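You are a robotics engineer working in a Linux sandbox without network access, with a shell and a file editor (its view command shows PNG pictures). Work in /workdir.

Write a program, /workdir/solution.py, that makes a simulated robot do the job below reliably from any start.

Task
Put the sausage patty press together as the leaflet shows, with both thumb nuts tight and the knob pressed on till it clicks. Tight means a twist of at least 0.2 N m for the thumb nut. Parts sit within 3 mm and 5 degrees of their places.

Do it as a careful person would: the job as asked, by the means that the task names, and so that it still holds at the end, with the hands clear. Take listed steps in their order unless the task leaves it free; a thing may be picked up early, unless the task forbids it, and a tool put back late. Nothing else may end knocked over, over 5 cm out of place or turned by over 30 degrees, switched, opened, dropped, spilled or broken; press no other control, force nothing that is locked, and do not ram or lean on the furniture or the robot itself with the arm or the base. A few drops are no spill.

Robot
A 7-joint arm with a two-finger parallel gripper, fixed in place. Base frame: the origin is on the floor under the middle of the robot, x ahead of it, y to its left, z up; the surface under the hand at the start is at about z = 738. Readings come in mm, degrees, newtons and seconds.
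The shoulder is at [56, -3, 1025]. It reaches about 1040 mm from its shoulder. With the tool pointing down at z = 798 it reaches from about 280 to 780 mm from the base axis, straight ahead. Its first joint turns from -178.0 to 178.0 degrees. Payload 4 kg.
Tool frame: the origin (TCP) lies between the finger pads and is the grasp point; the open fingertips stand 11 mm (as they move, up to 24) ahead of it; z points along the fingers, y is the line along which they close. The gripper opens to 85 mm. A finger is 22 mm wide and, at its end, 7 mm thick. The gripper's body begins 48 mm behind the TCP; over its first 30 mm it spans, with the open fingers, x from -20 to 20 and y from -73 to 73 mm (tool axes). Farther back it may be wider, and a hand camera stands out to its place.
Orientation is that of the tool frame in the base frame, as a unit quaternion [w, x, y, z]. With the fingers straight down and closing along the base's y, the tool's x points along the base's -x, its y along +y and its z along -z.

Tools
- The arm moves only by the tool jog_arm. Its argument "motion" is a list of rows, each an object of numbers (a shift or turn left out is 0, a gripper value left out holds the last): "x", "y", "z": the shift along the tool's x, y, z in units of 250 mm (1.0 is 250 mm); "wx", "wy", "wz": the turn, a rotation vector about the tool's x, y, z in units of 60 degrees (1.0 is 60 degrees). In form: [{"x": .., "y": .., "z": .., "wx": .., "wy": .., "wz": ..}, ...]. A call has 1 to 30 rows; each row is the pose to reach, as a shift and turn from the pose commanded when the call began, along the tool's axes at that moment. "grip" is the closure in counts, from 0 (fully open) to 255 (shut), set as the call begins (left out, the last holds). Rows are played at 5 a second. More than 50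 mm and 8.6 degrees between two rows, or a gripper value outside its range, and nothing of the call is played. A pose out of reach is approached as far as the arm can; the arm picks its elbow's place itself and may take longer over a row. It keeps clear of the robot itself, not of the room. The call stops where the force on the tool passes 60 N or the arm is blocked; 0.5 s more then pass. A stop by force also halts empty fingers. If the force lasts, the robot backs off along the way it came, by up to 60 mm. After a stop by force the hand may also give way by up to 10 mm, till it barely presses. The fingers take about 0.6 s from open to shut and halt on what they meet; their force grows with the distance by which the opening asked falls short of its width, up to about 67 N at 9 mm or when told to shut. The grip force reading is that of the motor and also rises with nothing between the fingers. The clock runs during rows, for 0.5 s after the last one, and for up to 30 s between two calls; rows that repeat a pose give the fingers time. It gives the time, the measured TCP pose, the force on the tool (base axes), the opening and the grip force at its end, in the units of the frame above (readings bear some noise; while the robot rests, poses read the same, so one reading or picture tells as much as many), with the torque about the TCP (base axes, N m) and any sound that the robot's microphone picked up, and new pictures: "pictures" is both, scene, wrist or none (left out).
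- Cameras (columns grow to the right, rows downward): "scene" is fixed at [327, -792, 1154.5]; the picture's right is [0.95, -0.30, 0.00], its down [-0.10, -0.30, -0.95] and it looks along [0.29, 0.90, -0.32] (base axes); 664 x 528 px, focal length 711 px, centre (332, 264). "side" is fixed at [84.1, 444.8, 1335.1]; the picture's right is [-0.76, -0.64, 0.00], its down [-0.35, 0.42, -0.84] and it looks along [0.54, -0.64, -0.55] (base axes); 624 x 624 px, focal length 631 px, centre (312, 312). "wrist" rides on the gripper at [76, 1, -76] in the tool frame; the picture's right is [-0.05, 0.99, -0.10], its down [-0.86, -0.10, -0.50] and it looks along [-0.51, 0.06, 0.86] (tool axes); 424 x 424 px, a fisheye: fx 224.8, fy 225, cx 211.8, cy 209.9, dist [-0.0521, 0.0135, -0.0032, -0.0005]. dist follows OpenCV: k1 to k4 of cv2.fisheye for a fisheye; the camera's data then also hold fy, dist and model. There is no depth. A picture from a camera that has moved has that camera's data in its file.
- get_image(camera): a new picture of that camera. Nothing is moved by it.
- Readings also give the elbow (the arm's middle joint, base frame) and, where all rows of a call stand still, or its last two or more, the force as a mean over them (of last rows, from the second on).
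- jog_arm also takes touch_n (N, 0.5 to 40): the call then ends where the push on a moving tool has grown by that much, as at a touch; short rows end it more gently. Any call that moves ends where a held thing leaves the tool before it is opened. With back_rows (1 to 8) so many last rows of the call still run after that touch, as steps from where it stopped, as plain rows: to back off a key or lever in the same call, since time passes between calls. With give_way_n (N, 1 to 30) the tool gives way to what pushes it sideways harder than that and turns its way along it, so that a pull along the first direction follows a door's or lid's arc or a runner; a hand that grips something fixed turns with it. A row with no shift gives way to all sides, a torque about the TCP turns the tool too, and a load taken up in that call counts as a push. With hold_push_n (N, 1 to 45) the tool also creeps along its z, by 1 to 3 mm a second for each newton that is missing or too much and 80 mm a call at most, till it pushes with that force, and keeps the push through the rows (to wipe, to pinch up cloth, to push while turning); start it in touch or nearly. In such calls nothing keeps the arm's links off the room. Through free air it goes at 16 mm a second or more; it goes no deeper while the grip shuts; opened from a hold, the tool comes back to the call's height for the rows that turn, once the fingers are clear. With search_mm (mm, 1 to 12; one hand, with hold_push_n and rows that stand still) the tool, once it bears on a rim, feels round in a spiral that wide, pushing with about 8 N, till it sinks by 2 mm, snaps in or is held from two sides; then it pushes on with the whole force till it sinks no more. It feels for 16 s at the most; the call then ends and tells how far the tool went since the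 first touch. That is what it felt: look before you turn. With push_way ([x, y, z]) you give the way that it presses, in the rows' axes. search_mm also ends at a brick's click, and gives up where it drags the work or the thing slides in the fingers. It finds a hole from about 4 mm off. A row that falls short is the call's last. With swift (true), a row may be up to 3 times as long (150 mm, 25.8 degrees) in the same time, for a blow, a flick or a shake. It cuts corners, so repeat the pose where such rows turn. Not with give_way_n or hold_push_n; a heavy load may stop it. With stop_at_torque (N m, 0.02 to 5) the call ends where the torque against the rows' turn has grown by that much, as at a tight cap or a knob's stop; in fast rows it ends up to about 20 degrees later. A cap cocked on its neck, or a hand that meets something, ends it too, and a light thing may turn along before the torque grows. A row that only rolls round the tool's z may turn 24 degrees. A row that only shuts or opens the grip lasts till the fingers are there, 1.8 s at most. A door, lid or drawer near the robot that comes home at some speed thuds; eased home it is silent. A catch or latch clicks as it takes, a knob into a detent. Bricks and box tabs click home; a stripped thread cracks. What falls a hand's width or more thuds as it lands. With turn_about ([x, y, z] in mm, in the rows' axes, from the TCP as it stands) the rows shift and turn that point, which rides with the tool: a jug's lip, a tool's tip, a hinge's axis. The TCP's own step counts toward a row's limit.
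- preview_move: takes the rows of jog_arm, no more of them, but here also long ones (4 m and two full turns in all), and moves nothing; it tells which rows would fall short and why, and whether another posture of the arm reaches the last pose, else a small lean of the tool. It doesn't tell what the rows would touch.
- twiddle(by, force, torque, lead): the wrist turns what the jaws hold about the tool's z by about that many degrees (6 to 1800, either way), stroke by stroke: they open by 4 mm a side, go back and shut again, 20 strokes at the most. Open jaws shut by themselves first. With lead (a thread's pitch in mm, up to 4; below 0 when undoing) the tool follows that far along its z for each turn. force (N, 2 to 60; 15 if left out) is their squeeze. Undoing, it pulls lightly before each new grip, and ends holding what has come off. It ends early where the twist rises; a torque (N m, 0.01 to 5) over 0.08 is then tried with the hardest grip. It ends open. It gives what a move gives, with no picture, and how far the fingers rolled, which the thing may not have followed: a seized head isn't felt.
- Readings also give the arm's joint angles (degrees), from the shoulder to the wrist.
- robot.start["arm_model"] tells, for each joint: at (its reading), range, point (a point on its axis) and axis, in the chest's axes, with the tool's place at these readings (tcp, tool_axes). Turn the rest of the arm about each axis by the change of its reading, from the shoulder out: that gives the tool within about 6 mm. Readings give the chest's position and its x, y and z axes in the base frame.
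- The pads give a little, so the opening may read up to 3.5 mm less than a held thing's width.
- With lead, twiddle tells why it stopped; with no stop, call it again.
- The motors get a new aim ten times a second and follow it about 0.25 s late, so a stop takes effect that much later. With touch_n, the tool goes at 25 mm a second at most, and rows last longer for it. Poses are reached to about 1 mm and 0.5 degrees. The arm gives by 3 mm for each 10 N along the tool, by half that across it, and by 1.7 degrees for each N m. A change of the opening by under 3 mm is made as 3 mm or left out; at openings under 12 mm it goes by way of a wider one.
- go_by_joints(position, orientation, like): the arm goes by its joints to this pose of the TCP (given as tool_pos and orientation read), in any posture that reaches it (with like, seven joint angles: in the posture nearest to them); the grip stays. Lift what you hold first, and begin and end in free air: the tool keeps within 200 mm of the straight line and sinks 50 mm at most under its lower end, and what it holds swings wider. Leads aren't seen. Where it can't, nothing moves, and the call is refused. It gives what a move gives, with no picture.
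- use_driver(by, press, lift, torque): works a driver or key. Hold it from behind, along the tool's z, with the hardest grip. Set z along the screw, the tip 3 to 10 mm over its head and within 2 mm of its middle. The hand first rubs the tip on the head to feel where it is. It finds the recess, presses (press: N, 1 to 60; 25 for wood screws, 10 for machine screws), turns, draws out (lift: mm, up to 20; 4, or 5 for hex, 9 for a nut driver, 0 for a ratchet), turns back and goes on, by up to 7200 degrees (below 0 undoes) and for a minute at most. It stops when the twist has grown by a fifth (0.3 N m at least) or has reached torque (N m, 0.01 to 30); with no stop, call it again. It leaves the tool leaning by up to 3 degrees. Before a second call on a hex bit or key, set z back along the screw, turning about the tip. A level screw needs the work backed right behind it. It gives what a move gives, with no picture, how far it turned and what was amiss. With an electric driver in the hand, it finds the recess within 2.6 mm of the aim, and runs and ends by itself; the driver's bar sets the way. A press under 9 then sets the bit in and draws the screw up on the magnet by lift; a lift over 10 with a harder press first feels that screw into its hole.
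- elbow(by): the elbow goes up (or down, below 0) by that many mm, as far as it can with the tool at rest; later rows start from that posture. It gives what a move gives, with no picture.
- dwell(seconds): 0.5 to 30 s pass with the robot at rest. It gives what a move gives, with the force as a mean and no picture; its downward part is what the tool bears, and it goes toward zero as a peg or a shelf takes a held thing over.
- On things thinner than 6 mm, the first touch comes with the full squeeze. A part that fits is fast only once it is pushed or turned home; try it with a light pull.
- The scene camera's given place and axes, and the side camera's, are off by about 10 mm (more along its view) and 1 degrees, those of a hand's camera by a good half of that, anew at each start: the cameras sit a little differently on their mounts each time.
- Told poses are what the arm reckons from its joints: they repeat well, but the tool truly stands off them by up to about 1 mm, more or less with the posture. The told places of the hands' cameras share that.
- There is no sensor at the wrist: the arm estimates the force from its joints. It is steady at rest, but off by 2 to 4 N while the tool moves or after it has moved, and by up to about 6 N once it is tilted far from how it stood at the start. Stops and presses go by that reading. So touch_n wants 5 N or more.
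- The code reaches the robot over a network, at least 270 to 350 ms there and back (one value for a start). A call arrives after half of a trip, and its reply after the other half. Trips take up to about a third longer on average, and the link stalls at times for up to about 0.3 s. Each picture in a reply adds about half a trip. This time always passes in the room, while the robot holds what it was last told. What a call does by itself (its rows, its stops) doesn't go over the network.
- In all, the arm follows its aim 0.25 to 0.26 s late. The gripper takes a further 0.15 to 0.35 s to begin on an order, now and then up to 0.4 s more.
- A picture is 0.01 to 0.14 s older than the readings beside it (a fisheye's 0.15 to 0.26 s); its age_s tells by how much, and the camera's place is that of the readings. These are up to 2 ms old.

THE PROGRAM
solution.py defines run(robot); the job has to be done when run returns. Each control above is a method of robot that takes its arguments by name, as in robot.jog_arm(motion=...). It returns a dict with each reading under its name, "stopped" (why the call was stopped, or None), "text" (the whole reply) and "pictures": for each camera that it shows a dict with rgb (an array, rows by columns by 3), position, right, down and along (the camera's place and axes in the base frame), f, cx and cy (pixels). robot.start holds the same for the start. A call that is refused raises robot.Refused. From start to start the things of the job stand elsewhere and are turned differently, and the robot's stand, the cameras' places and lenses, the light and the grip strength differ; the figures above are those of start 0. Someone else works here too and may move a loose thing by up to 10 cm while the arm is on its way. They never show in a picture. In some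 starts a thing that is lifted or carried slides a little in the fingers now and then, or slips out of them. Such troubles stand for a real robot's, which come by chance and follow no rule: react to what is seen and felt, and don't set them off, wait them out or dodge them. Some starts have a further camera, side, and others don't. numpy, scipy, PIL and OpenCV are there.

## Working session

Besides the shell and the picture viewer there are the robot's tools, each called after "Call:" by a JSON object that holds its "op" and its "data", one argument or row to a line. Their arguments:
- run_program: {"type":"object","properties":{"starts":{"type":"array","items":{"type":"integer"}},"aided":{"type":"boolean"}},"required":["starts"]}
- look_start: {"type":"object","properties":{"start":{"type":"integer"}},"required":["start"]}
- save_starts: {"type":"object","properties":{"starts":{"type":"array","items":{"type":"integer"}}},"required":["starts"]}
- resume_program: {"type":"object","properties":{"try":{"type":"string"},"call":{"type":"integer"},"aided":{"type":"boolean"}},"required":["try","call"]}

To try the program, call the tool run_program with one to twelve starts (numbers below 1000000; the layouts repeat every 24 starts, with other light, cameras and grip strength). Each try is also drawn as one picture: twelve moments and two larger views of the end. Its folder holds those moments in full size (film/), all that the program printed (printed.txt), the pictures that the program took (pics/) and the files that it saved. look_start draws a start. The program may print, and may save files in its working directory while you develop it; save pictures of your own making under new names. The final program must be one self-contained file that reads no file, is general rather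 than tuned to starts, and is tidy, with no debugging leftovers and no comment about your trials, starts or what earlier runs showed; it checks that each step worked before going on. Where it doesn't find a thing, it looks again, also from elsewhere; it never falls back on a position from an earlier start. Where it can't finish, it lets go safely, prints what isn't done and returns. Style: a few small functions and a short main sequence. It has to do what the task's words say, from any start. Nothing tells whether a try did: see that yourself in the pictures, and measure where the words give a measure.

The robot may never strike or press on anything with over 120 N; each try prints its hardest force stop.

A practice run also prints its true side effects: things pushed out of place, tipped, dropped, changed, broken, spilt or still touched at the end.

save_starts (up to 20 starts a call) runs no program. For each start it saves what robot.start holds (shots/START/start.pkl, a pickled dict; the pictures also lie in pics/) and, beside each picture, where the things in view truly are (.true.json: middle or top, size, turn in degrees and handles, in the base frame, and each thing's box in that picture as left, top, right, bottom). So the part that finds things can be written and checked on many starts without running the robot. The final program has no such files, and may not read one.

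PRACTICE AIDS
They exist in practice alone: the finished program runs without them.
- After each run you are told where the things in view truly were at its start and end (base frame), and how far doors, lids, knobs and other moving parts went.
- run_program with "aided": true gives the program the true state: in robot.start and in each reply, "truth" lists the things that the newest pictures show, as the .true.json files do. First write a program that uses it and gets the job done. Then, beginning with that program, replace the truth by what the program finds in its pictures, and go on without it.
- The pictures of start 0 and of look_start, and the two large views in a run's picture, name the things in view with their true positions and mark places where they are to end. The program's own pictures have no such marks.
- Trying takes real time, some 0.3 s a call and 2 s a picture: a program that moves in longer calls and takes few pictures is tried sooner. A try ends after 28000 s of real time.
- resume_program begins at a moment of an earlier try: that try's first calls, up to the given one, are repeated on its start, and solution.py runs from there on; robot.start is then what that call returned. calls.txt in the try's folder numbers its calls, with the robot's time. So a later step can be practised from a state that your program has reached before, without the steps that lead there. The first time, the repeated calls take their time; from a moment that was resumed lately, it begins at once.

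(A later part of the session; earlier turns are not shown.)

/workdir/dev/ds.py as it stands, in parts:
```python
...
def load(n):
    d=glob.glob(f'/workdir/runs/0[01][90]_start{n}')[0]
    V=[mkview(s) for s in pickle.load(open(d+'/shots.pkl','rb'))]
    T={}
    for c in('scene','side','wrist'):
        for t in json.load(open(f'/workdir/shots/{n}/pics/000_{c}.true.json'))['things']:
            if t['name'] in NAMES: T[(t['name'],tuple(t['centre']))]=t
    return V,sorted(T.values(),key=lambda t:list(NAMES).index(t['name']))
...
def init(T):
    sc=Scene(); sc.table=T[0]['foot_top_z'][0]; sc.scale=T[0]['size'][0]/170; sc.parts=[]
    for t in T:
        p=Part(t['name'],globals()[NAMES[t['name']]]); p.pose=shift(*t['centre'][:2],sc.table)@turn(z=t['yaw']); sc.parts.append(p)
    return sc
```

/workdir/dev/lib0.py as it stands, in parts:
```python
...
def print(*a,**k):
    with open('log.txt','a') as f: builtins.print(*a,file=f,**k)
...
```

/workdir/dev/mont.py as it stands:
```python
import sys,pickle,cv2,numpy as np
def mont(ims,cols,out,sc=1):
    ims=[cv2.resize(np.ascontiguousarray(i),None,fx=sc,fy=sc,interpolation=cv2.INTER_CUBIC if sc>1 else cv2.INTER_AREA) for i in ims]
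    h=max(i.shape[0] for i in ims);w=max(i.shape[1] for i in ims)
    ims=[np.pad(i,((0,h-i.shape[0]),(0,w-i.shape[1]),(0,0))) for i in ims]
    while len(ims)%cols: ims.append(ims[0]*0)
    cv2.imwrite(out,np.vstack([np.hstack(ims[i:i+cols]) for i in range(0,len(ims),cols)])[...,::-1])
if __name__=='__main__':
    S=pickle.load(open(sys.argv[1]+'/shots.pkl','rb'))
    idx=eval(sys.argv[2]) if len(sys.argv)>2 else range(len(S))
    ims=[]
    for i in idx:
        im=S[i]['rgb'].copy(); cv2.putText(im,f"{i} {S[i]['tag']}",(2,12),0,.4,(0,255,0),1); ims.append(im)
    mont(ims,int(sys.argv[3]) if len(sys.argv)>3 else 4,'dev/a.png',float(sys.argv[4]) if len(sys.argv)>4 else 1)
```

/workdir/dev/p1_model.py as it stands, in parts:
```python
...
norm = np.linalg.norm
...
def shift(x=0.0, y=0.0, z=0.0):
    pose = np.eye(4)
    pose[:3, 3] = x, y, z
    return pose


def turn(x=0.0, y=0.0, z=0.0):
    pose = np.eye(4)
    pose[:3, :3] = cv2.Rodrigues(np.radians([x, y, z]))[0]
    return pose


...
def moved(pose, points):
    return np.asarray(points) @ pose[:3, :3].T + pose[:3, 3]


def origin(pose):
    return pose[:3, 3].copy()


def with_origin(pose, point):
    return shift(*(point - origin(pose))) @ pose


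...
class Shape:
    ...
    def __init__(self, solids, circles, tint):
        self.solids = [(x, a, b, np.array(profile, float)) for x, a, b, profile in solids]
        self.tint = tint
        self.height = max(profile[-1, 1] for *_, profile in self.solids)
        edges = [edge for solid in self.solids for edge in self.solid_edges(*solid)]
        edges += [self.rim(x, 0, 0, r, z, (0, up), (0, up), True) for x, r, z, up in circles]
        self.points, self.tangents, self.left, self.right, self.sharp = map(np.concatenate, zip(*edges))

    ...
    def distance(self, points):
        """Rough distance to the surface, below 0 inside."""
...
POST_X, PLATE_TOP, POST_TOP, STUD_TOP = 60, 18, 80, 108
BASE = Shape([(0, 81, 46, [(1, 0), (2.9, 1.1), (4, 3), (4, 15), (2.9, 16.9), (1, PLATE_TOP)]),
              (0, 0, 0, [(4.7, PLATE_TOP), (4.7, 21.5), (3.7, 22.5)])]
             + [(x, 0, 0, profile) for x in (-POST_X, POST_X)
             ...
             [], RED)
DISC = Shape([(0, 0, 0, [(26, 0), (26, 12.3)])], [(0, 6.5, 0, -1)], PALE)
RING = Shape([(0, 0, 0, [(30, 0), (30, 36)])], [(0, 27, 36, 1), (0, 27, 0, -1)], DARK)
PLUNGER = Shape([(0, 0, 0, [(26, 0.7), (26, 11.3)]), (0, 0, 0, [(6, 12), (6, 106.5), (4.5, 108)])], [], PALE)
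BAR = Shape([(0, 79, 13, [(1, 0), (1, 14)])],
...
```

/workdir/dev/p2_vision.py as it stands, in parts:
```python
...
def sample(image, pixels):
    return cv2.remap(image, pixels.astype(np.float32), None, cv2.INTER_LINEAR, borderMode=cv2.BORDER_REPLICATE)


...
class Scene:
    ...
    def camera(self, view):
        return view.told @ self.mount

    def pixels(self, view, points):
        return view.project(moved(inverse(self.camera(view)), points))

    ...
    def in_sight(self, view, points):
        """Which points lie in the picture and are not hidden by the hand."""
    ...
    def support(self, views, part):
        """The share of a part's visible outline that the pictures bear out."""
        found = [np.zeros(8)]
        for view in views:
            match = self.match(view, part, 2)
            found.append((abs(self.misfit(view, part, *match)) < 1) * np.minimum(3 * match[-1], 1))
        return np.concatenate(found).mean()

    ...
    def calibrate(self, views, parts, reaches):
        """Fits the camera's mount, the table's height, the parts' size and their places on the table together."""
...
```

```bash
cd /workdir/dev && python3 - <<'E'
s=open('p1_model.py').read()
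s=s.replace("""(0, 81, 46, [(1, 0), (2.9, 1.1), (4, 3), (4, 15), (2.9, 16.9), (1, PLATE_TOP)])""","""(0, 80, 45, [(1, 0), (3.2, 1.7), (4.5, 4), (4.6, 14.7), (3.5, 16.6), (1, PLATE_TOP)])""")
s=s.replace("[(4.7, PLATE_TOP), (4.7, 21.5), (3.7, 22.5)]","[(4.5, PLATE_TOP), (4.5, 21), (3.5, 22)]")
s=s.replace("(26, 12.3)","(26, 12)").replace("[(26, 0.7), (26, 11.3)]","[(24.5, 0), (26, 1.5), (26, 11)]").replace("(6, 106.5), (4.5, 108)","(6, 107), (5, 108)").replace("(0, 27, 36, 1)","(0, 26.7, 36, 1)")
open('p1_model.py','w').write(s)
E
python3 t3.py >/dev/null; python3 t3.py
```

```text
table,scale [ 1.27 -0.35] [1.07 0.23]
cross bar 4.3 14.0 2756 dr,dz,dx [-0.01  0.04  0.16] w 1.00 mad 0.23
cross bar 6.3 14.0 2076 dr,dz,dx [ 0.03  0.07 -0.  ] w 1.00 mad 0.23
cross bar 14.0 0.0 6396 dr,dz,dx [-0.16 -0.08 -0.  ] w 0.93 mad 0.21
cross bar 14.0 14.0 10786 dr,dz,dx [-0.1  -0.16 -0.  ] w 0.95 mad 0.19
cross bar 80.0 0.0 682 dr,dz,dx [-0.07  0.01 -0.  ] w 0.98 mad 0.24
cross bar 80.0 14.0 1679 dr,dz,dx [ 0.02 -0.26 -0.  ] w 0.97 mad 0.22
grooved disc 26.0 -1.0 439 dr,dz,dx [ 0.1 -0.  -0. ] w 0.98 mad 0.27
grooved disc 26.0 0.0 3040 dr,dz,dx [-0.18 -0.54 -0.  ] w 0.84 mad 0.43
grooved disc 26.0 12.0 5214 dr,dz,dx [ 0.17 -0.21 -0.  ] w 0.96 mad 0.25
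patty ring 26.7 36.0 6810 dr,dz,dx [-0.05  0.17 -0.  ] w 0.98 mad 0.18
patty ring 30.0 -1.0 1978 dr,dz,dx [-0.08  0.   -0.  ] w 0.78 mad 0.41
patty ring 30.0 0.0 4123 dr,dz,dx [ 0.06 -0.13 -0.  ] w 0.68 mad 0.31
patty ring 30.0 36.0 8052 dr,dz,dx [ 0.05  0.05 -0.  ] w 0.90 mad 0.22
plunger 6.0 -1.0 3170 dr,dz,dx [-0.15 -0.   -0.  ] w 0.90 mad 0.32
plunger 6.0 12.0 732 dr,dz,dx [-0.11  0.29 -0.  ] w 0.93 mad 0.29
plunger 6.0 107.0 602 dr,dz,dx [-0.17  0.   -0.  ] w 0.95 mad 0.38
plunger 26.0 1.5 2680 dr,dz,dx [-0.48 -0.98 -0.  ] w 0.81 mad 0.63
plunger 26.0 11.0 3673 dr,dz,dx [-0.01  0.02 -0.  ] w 0.94 mad 0.35
press base 3.0 108.0 930 dr,dz,dx [ 0.07 -0.47  0.06] w 0.92 mad 0.56
press base 4.0 -1.0 2322 dr,dz,dx [-0.1   0.04  0.18] w 0.95 mad 0.45
press base 4.0 80.0 1556 dr,dz,dx [-0.08  0.29  0.16] w 0.91 mad 0.45
press base 4.0 106.0 976 dr,dz,dx [ 0.   -0.81  0.06] w 0.94 mad 0.45
press base 4.5 18.0 946 dr,dz,dx [ 0.19  1.58 -0.  ] w 0.99 mad 0.49
press base 4.5 21.0 933 dr,dz,dx [-0.01 -0.4  -0.  ] w 0.99 mad 0.48
press base 7.0 -1.0 6467 dr,dz,dx [-0.19  0.    0.21] w 0.89 mad 0.37
press base 7.0 18.0 2601 dr,dz,dx [-0.16 -0.52  0.22] w 0.85 mad 0.29
press base 7.0 80.0 2408 dr,dz,dx [ 0.02 -0.65 -0.02] w 0.95 mad 0.47
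press base 48.2 1.7 1091 dr,dz,dx [-0.21  0.06 -0.  ] w 0.87 mad 0.43
press base 48.5 16.6 2041 dr,dz,dx [-0.13  0.03 -0.  ] w 0.97 mad 0.29
press base 49.5 4.0 3890 dr,dz,dx [-0.22  0.01 -0.  ] w 0.97 mad 0.41
press base 49.6 14.7 8465 dr,dz,dx [ 0.08 -0.14 -0.  ] w 0.99 mad 0.19
press base 83.5 16.6 1726 dr,dz,dx [ 0.27 -0.25 -0.  ] w 0.98 mad 0.22
press base 84.5 4.0 1341 dr,dz,dx [-0.15 -0.72 -0.  ] w 0.96 mad 0.37
press base 84.6 14.7 4462 dr,dz,dx [ 0.11  0.05 -0.  ] w 0.99 mad 0.23
press knob 10.5 0.0 760 dr,dz,dx [ 0.21 -0.   -0.  ] w 1.00 mad 0.18
press knob 19.5 -1.0 564 dr,dz,dx [ 0.18 -0.   -0.  ] w 1.00 mad 0.21
press knob 19.5 18.5 2771 dr,dz,dx [-0.33 -0.06 -0.  ] w 0.98 mad 0.24
press knob 19.5 30.0 3245 dr,dz,dx [-0.02 -0.35 -0.  ] w 1.00 mad 0.21
thumb nut 4.0 16.0 2863 dr,dz,dx [-0.07  0.03 -0.  ] w 1.00 mad 0.20
thumb nut 14.5 -1.0 1037 dr,dz,dx [ 0.2  0.  -0. ] w 0.96 mad 0.25
thumb nut 14.5 4.0 4468 dr,dz,dx [ 0.04  0.63 -0.  ] w 0.93 mad 0.22
thumb nut 14.5 16.0 7460 dr,dz,dx [ 0.22 -0.11 -0.  ] w 0.90 mad 0.19
```

```bash
cd /workdir/dev && sed -i 's/\[(24.5, 0), (26, 1.5), (26, 11)\]/[(24.5, 0), (25.8, 1.2), (26, 11)]/' p1_model.py && cat > p3_find.py <<'E'


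# ---------------------------------------------------------------- finding parts

CELL = 4
GRID = np.dstack(np.meshgrid(np.arange(240, 1000, CELL), np.arange(-640, 720, CELL), indexing="ij"))


def from_above(scene, view, height):
    """The picture's log colours laid on a level grid, and how well it shows each cell."""
    points = np.dstack([GRID, np.full(GRID.shape[:2], scene.table + height)])
    rays = origin(scene.camera(view)) - points
    weight = scene.in_sight(view, points) * (rays[..., 2] / norm(rays, axis=2)) ** 8
    return np.log(sample(cv2.blur(view.rgb, (3, 3)), scene.pixels(view, points)) + 10), weight


def blend(scene, views, height):
    colours, weights = map(np.array, zip(*(from_above(scene, view, height) for view in views)))
    return np.average(colours, 0, np.stack([weights + 1e-9] * 3, -1))


def bare_table(scene, views):
    """The cells that have the table's hue in any of the pictures."""
    bare = np.zeros(GRID.shape[:2], bool)
    usual = np.median(np.diff(blend(scene, views, 0))[(abs(GRID - (560, 50)) < (200, 450)).all(2)], axis=0)
    for view in views:
        colour, weight = from_above(scene, view, 0)
        bare |= (weight > 0.05) & (abs(np.diff(colour) - usual) < (0.1, 0.16)).all(2)
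    return bare
E
cat > t5.py <<'E'
from ds import *
C=pickle.load(open('cal.pkl','rb')); ims=[]
for n in eval(sys.argv[1]):
    V,T=load(n); sc=init(T); sc.mount,sc.table,sc.scale,P=C[n]
    t=time.time(); b=blend(sc,V[:9],10); B=bare_table(sc,V[:9]); 
    im=np.clip(np.exp(b)-10,0,255).astype(np.uint8); im2=im.copy(); im2[B]=0
    ims+=[im[::-1,::-1],im2[::-1,::-1]]
print(time.time()-t)
mont(ims,6,'a.png',1)
E
python3 t5.py "range(24)"
```

```text
0.5658109188079834
```

View /workdir/dev/a.png

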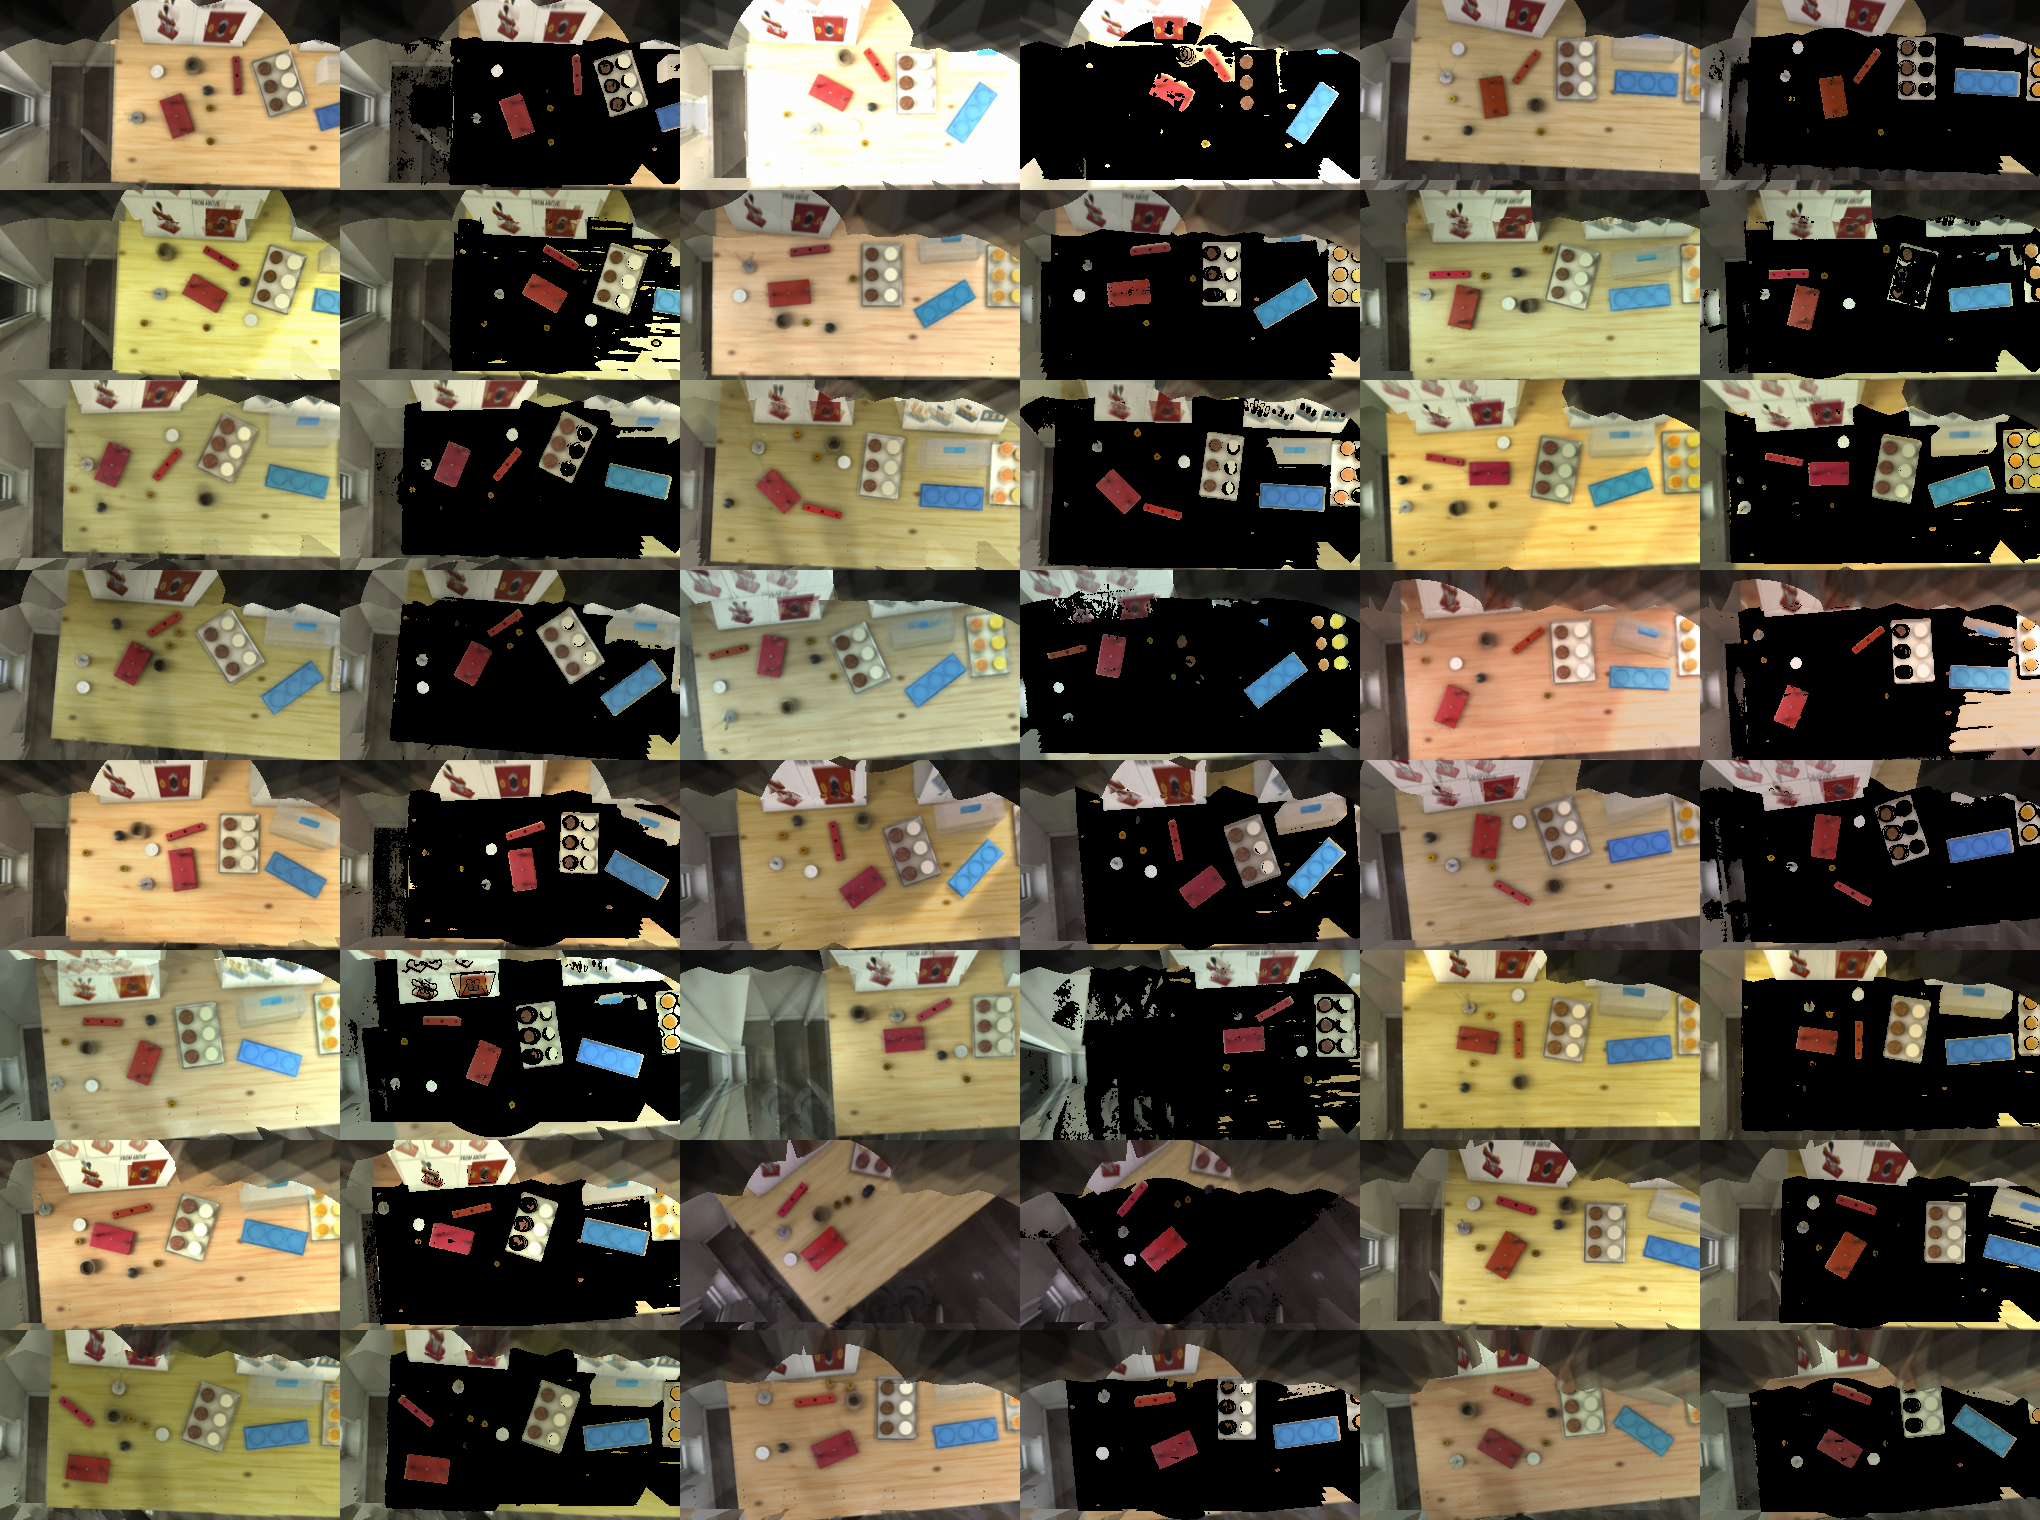

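```bash
cd /workdir && python3 dev/mont.py runs/009_start1 "[1,2,5,6,9,10,11,13]" 4 1.0
```

```text
(no output)
```

View /workdir/dev/a.png

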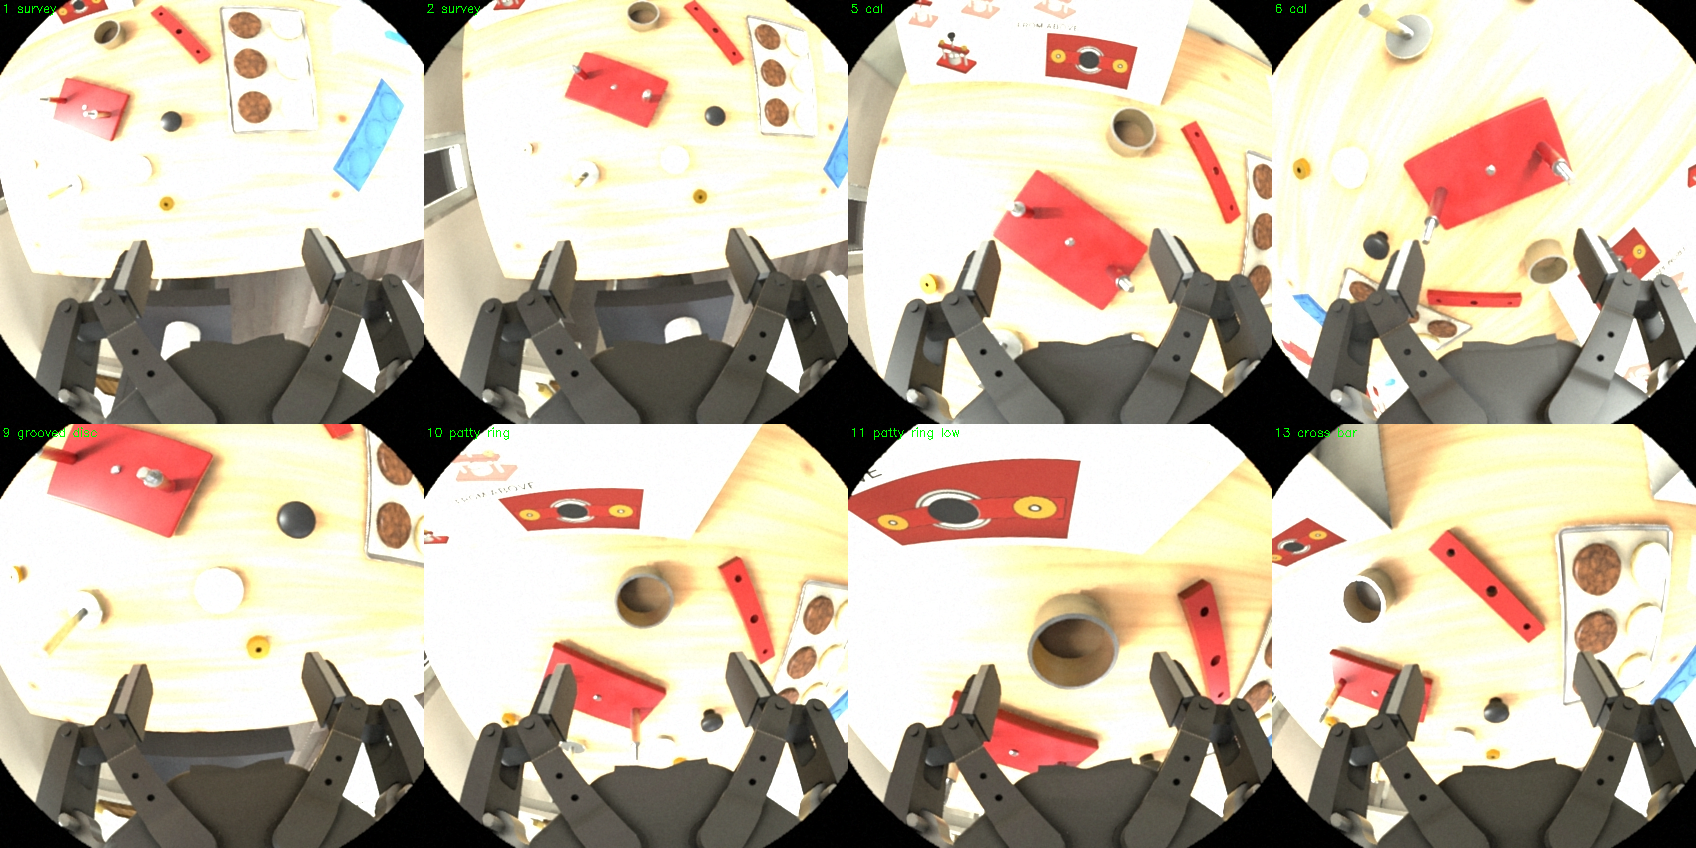

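```bash
cd /workdir && python3 - <<'E'
import cv2,sys
sys.path.insert(0,'dev')
from mont import mont
ims=[]
for n in (1,25,49):
    for c in('wrist','scene'):
        ims.append(cv2.resize(cv2.imread(f'shots/{n}/pics/000_{c}.png')[...,::-1],(330,300)))
mont(ims,6,'dev/a.png',1)
E
```

```text
(no output)
```

View /workdir/dev/a.png

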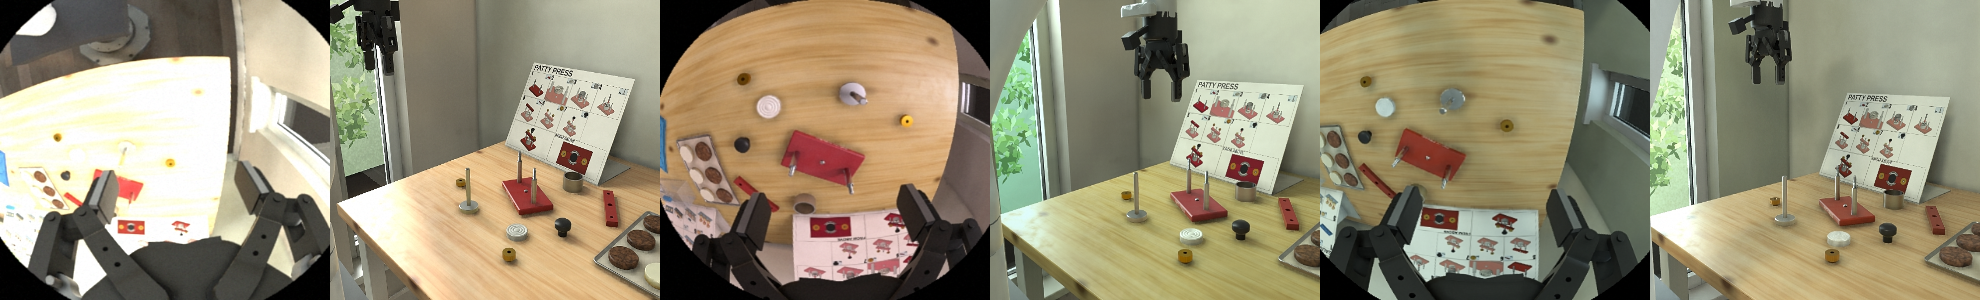

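```bash
cd /workdir/dev
cat > p3_find.py <<'E'


# ---------------------------------------------------------------- finding parts

CELL = 4
GRID = np.dstack(np.meshgrid(np.arange(240, 1000, CELL), np.arange(-640, 720, CELL), indexing="ij"))


def clarity(scene, view, points):
    """How well a picture shows these points: best from near and from above."""
    rays = origin(scene.camera(view)) - points
    return scene.in_sight(view, points) * (200 * rays[..., 2] ** 2 / norm(rays, axis=-1) ** 3) ** 3


def best_views(scene, views, part):
    rated = [(clarity(scene, view, part.hull(scene)).mean(), view) for view in views]
    return [view for rating, view in sorted(rated, key=lambda pair: -pair[0])[:3] if rating > 0]


def from_above(scene, views, height):
    """The pictures' log colours, blended on a level grid."""
    points = np.dstack([GRID, np.full(GRID.shape[:2], scene.table + height)])
    colours = [np.log(sample(cv2.blur(view.rgb, (3, 3)), scene.pixels(view, points)) + 10) for view in views]
    weights = np.array([clarity(scene, view, points) for view in views])
    return np.average(colours, 0, np.stack([weights + 1e-9] * 3, -1)), weights.max(0) > 0


def likely_poses(scene, views, part, near, radius, count):
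    """The poses on the table where a patch of the part's form and tint stands out most."""
    colours, seen = from_above(scene, views, 15)
    allowed = seen & (norm(GRID - near[:2], axis=2) < radius)
    for other in scene.parts:
        if other is not part and other.pose is not None:
            allowed &= scene.distance(other, np.dstack([GRID, np.full(seen.shape, scene.table + 8)])) > 10
    poses = [turn(z=yaw) for yaw in range(0, 180, 180 if part.shape.round else 4)]
    scores = []
    for pose in poses:
        corners = moved(pose, scene.scale * part.shape.points)[:, 1::-1] / CELL + 30
        patch = cv2.fillConvexPoly(np.zeros((61, 61), np.uint8), cv2.convexHull(np.int32(corners * 8)), 1, shift=3)
        patch, rim = cv2.erode(patch, None), cv2.dilate(patch, None, iterations=2) - patch
        scores.append(cv2.filter2D(colours @ part.shape.tint, -1, patch / patch.sum() - rim / rim.sum()))
    score = np.max(scores, 0) * allowed
    peaks = np.argwhere((score == ndimage.maximum_filter(score, 7)) & (score > 0.01))
    peaks = sorted(map(tuple, peaks), key=lambda cell: -score[cell])[:count]
    return [(shift(*GRID[cell], scene.table) @ poses[np.argmax(scores, 0)[cell]], score[cell]) for cell in peaks]


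def slide_onto_edges(scene, views, part, reaches):
    """Fits a part's place and heading, at its height."""
    pose = part.pose

    def apply(values):
        part.pose = with_origin(turn(z=values[2]) @ pose, origin(pose) + (*values[:2], 0))

    scene.fit(views, [part], apply, [5, 5, 5], reaches)
E
python3 - <<'E'
s=open('p1_model.py').read()
s=s.replace("        self.tint = tint\n","        self.tint, self.round = tint, solids[0][1] == 0\n")
s+='''
    def hull(self, scene):
        return moved(self.pose, scene.scale * self.shape.points[::7])
'''
open('p1_model.py','w').write(s)
E
cat > t6.py <<'E'
from ds import *
C=pickle.load(open('cal.pkl','rb'))
for n in eval(sys.argv[1]):
    V,T=load(n); sc=init(T); P=[p.pose for p in sc.parts]; V=V[:9]
    sc.calibrate(V,sc.parts[:1],(14,10,6,3,2))
    for p in sc.parts[1:]: p.pose=None
    t=time.time(); line=f'{n:2d}'
    for i in (4,3,2,1,7,5,6):
        p=sc.parts[i]; R=[]
        for k,(pose,s) in enumerate(likely_poses(sc,V,p,origin(sc.parts[0].pose),480,10)):
            p.pose=pose; vs=best_views(sc,V,p)
            if not vs: continue
            slide_onto_edges(sc,vs,p,(8,5,3,2))
            d=min(norm((p.pose-P[j])[:2,3]) for j in range(8) if sc.parts[j].shape is p.shape)
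            d0=min(norm((pose-P[j])[:2,3]) for j in range(8) if sc.parts[j].shape is p.shape)
            R.append((sc.support(vs,p),d,k,s,d0))
        p.pose=P[i]
        good=max([r for r in R if r[1]<5],default=(0,0,-1,0,0)); bad=max([r for r in R if r[1]>=5],default=(0,0,0,0,0))
        line+=f' |{p.name.split()[-1][:4]} {good[0]:.2f}/{bad[0]:.2f} #{good[2]} {good[3]:.2f}/{bad[3]:.2f} {good[4]:.0f}'+('!' if good[0]<bad[0]+.1 else ' ')
    print(line,'%.0fs'%(time.time()-t),flush=True)
E
export OMP_NUM_THREADS=1 OPENBLAS_NUM_THREADS=1; python3 t6.py "range(12)" > o1.txt 2>&1 & python3 t6.py "range(12,24)" > o2.txt 2>&1; wait; cat o1.txt o2.txt
```

```text
 0 |bar 0.97/0.49 #0 0.51/0.36 3  |plun 0.80/0.59 #4 0.71/0.88 4  |ring 0.58/0.46 #2 0.68/0.58 13  |disc 0.88/0.46 #2 0.87/1.06 1  |knob 0.95/0.54 #0 1.03/0.75 6  |nut 0.94/0.58 #0 0.82/0.21 1  |nut 0.93/0.58 #0 0.81/0.21 3  4s
 1 |bar 0.94/0.39 #0 0.77/0.21 4  |plun 0.00/0.31 #-1 0.00/1.22 0! |ring 0.91/0.29 #1 0.45/0.33 6  |disc 0.00/0.46 #-1 0.00/0.54 0! |knob 0.94/0.62 #0 0.83/0.77 4  |nut 0.94/0.49 #0 0.77/0.17 4  |nut 0.65/0.49 #0 0.66/0.17 1  4s
 2 |bar 0.97/0.64 #0 0.61/0.42 2  |plun 0.80/0.47 #6 0.66/1.10 3  |ring 0.80/0.41 #0 0.75/0.38 6  |disc 0.80/0.57 #3 0.70/0.59 4  |knob 0.94/0.65 #0 1.02/0.80 4  |nut 0.94/0.54 #0 0.93/0.23 2  |nut 0.94/0.54 #0 0.93/0.23 2  4s
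 3 |bar 0.98/0.57 #0 0.97/0.38 2  |plun 0.75/0.56 #5 0.82/0.95 3  |ring 0.72/0.46 #1 0.66/0.56 12  |disc 0.88/0.51 #4 0.95/1.15 3  |knob 0.87/0.61 #0 1.08/0.55 3  |nut 0.94/0.58 #0 0.54/0.34 1  |nut 0.90/0.58 #0 0.50/0.34 1  4s
 4 |bar 0.98/0.57 #0 0.57/0.37 2  |plun 0.80/0.44 #2 0.66/0.55 1  |ring 0.79/0.35 #2 0.75/0.58 8  |disc 0.74/0.42 #2 0.55/0.45 2  |knob 0.92/0.45 #0 1.07/0.68 2  |nut 0.90/0.46 #1 0.53/0.11 2  |nut 0.86/0.46 #0 0.57/0.11 1  4s
 5 |bar 0.99/0.58 #0 1.03/0.37 2  |plun 0.87/0.74 #2 0.56/0.64 3  |ring 0.77/0.52 #1 0.60/0.55 3  |disc 0.95/0.45 #1 0.64/0.43 3  |knob 0.93/0.46 #0 0.89/0.44 5  |nut 0.94/0.37 #0 0.71/0.20 4  |nut 0.94/0.37 #0 0.71/0.20 4  5s
 6 |bar 0.99/0.53 #0 0.80/0.32 3  |plun 0.77/0.53 #2 0.60/0.53 2  |ring 0.67/0.47 #0 0.87/0.30 4  |disc 0.75/0.58 #2 0.53/0.39 6  |knob 0.92/0.55 #0 0.87/0.59 3  |nut 0.92/0.39 #2 0.30/0.27 1  |nut 0.92/0.53 #1 0.30/0.16 1  5s
 7 |bar 0.92/0.66 #0 1.01/0.42 6  |plun 0.73/0.57 #2 0.79/0.79 5  |ring 0.51/0.50 #1 0.57/0.42 9! |disc 0.83/0.47 #1 0.77/0.55 2  |knob 0.93/0.46 #0 0.78/0.44 3  |nut 0.95/0.43 #1 0.77/0.28 7  |nut 0.94/0.43 #0 0.81/0.28 3  4s
 8 |bar 0.94/0.58 #0 0.62/0.33 5  |plun 0.73/0.57 #4 0.93/1.30 2  |ring 0.71/0.27 #1 0.78/0.81 8  |disc 0.85/0.42 #2 1.30/0.60 4  |knob 0.89/0.45 #0 1.18/0.69 1  |nut 0.89/0.38 #2 0.33/0.53 4  |nut 0.00/0.38 #-1 0.00/0.53 0! 5s
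 9 |bar 0.95/0.50 #0 0.71/0.19 2  |plun 0.79/0.63 #5 0.66/0.78 4  |ring 0.87/0.52 #0 0.83/0.41 5  |disc 0.76/0.53 #2 0.78/0.66 1  |knob 0.91/0.67 #0 0.67/0.66 8  |nut 0.87/0.55 #1 0.26/0.24 4  |nut 0.87/0.55 #0 0.26/0.24 4  4s
10 |bar 0.93/0.40 #0 0.40/0.17 4  |plun 0.81/0.46 #2 0.46/0.51 3  |ring 0.65/0.49 #1 0.63/0.35 11  |disc 0.74/0.49 #1 0.51/0.46 3  |knob 0.94/0.55 #0 0.90/0.31 3  |nut 0.90/0.34 #0 0.66/0.11 5  |nut 0.82/0.34 #0 0.55/0.11 0  5s
11 |bar 0.83/0.61 #0 0.57/0.17 5  |plun 0.66/0.52 #1 0.74/0.91 9  |ring 0.50/0.48 #4 0.60/0.40 4! |disc 0.81/0.46 #0 0.89/0.47 5  |knob 0.88/0.36 #0 0.91/0.46 4  |nut 0.73/0.57 #0 0.44/0.23 3  |nut 0.72/0.57 #0 0.43/0.23 0  4s
12 |bar 0.93/0.49 #0 0.67/0.36 5  |plun 0.82/0.52 #4 0.81/0.80 3  |ring 0.75/0.51 #3 0.65/0.74 16  |disc 0.77/0.49 #4 0.80/1.06 2  |knob 0.92/0.53 #0 1.03/0.42 4  |nut 0.88/0.55 #0 0.75/0.22 2  |nut 0.84/0.55 #2 0.45/0.22 0  4s
13 |bar 0.97/0.71 #0 0.76/0.39 3  |plun 0.79/0.67 #4 0.92/0.85 1  |ring 0.57/0.56 #5 0.54/0.35 12! |disc 0.85/0.65 #4 0.85/0.70 1  |knob 0.91/0.46 #2 0.72/0.71 5  |nut 0.93/0.57 #1 0.59/0.39 0  |nut 0.92/0.57 #0 0.63/0.39 1  5s
14 |bar 0.98/0.46 #0 0.69/0.42 4  |plun 0.83/0.58 #2 0.68/0.76 1  |ring 0.62/0.38 #0 0.73/0.30 1  |disc 0.84/0.48 #1 0.76/0.65 4  |knob 0.94/0.47 #0 0.81/0.50 4  |nut 0.95/0.61 #0 1.14/0.13 2  |nut 0.95/0.61 #0 1.14/0.13 2  5s
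15 |bar 0.97/0.66 #0 0.61/0.42 4  |plun 0.00/0.37 #-1 0.00/0.66 0! |ring 0.67/0.36 #3 0.68/0.71 11  |disc 0.00/0.56 #-1 0.00/0.60 0! |knob 0.94/0.42 #1 0.94/0.39 6  |nut 0.95/0.49 #1 0.79/0.28 4  |nut 0.95/0.49 #0 0.79/0.28 4  4s
16 |bar 0.95/0.42 #0 0.67/0.44 5  |plun 0.85/0.65 #1 0.87/0.84 3  |ring 0.70/0.53 #0 0.92/0.68 12  |disc 0.87/0.48 #1 0.84/0.45 5  |knob 0.92/0.56 #0 1.01/0.73 5  |nut 0.92/0.47 #0 0.67/0.43 3  |nut 0.91/0.47 #0 0.64/0.43 3  5s
17 |bar 0.96/0.47 #0 0.54/0.21 1  |plun 0.87/0.63 #3 0.92/1.03 4  |ring 0.65/0.47 #1 0.67/0.36 4  |disc 0.85/0.54 #2 1.03/0.73 8  |knob 0.91/0.61 #0 0.89/0.69 3  |nut 0.93/0.56 #0 0.57/0.30 2  |nut 0.89/0.56 #0 0.54/0.30 2  4s
18 |bar 0.97/0.53 #1 0.56/0.47 3  |plun 0.79/0.53 #4 0.85/0.87 6  |ring 0.81/0.49 #0 0.96/0.57 7  |disc 0.81/0.51 #3 0.87/0.74 4  |knob 0.92/0.57 #0 0.95/0.72 5  |nut 0.95/0.49 #2 0.45/0.40 1  |nut 0.92/0.49 #2 0.44/0.40 2  4s
19 |bar 0.97/0.52 #0 0.94/0.15 3  |plun 0.83/0.51 #0 0.75/0.40 1  |ring 0.77/0.50 #2 0.55/0.32 6  |disc 0.80/0.52 #0 0.67/0.42 0  |knob 0.90/0.36 #0 0.99/0.56 16  |nut 0.91/0.41 #0 0.37/0.19 3  |nut 0.91/0.41 #0 0.37/0.19 3  4s
20 |bar 0.98/0.74 #0 0.82/0.42 5  |plun 0.83/0.56 #3 0.82/0.93 2  |ring 0.59/0.40 #5 0.66/0.72 8  |disc 0.88/0.52 #2 0.92/1.05 6  |knob 0.93/0.54 #1 0.89/0.78 1  |nut 0.95/0.53 #3 0.44/0.20 1  |nut 0.86/0.53 #2 0.45/0.20 2  4s
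21 |bar 0.84/0.68 #0 0.81/0.37 4  |plun 0.74/0.71 #1 0.97/1.06 3! |ring 0.67/0.51 #2 0.53/0.30 7  |disc 0.79/0.61 #0 1.05/0.38 1  |knob 0.95/0.53 #0 0.88/0.29 4  |nut 0.94/0.39 #1 0.39/0.19 1  |nut 0.94/0.47 #0 0.39/0.19 1  5s
22 |bar 0.98/0.64 #0 0.59/0.35 5  |plun 0.68/0.54 #3 0.89/0.83 5  |ring 0.67/0.40 #3 0.54/0.35 12  |disc 0.82/0.47 #3 0.83/0.63 2  |knob 0.91/0.40 #2 0.87/0.49 1  |nut 0.91/0.52 #2 0.38/0.17 7  |nut 0.91/0.55 #1 0.38/0.16 7  4s
23 |bar 0.95/0.74 #0 0.53/0.43 4  |plun 0.75/0.52 #3 0.66/0.72 4  |ring 0.49/0.42 #0 0.75/0.35 14! |disc 0.67/0.53 #2 0.71/0.55 1  |knob 0.93/0.51 #0 0.90/0.35 6  |nut 0.93/0.55 #2 0.43/0.09 2  |nut 0.93/0.55 #0 0.53/0.09 1  4s
```

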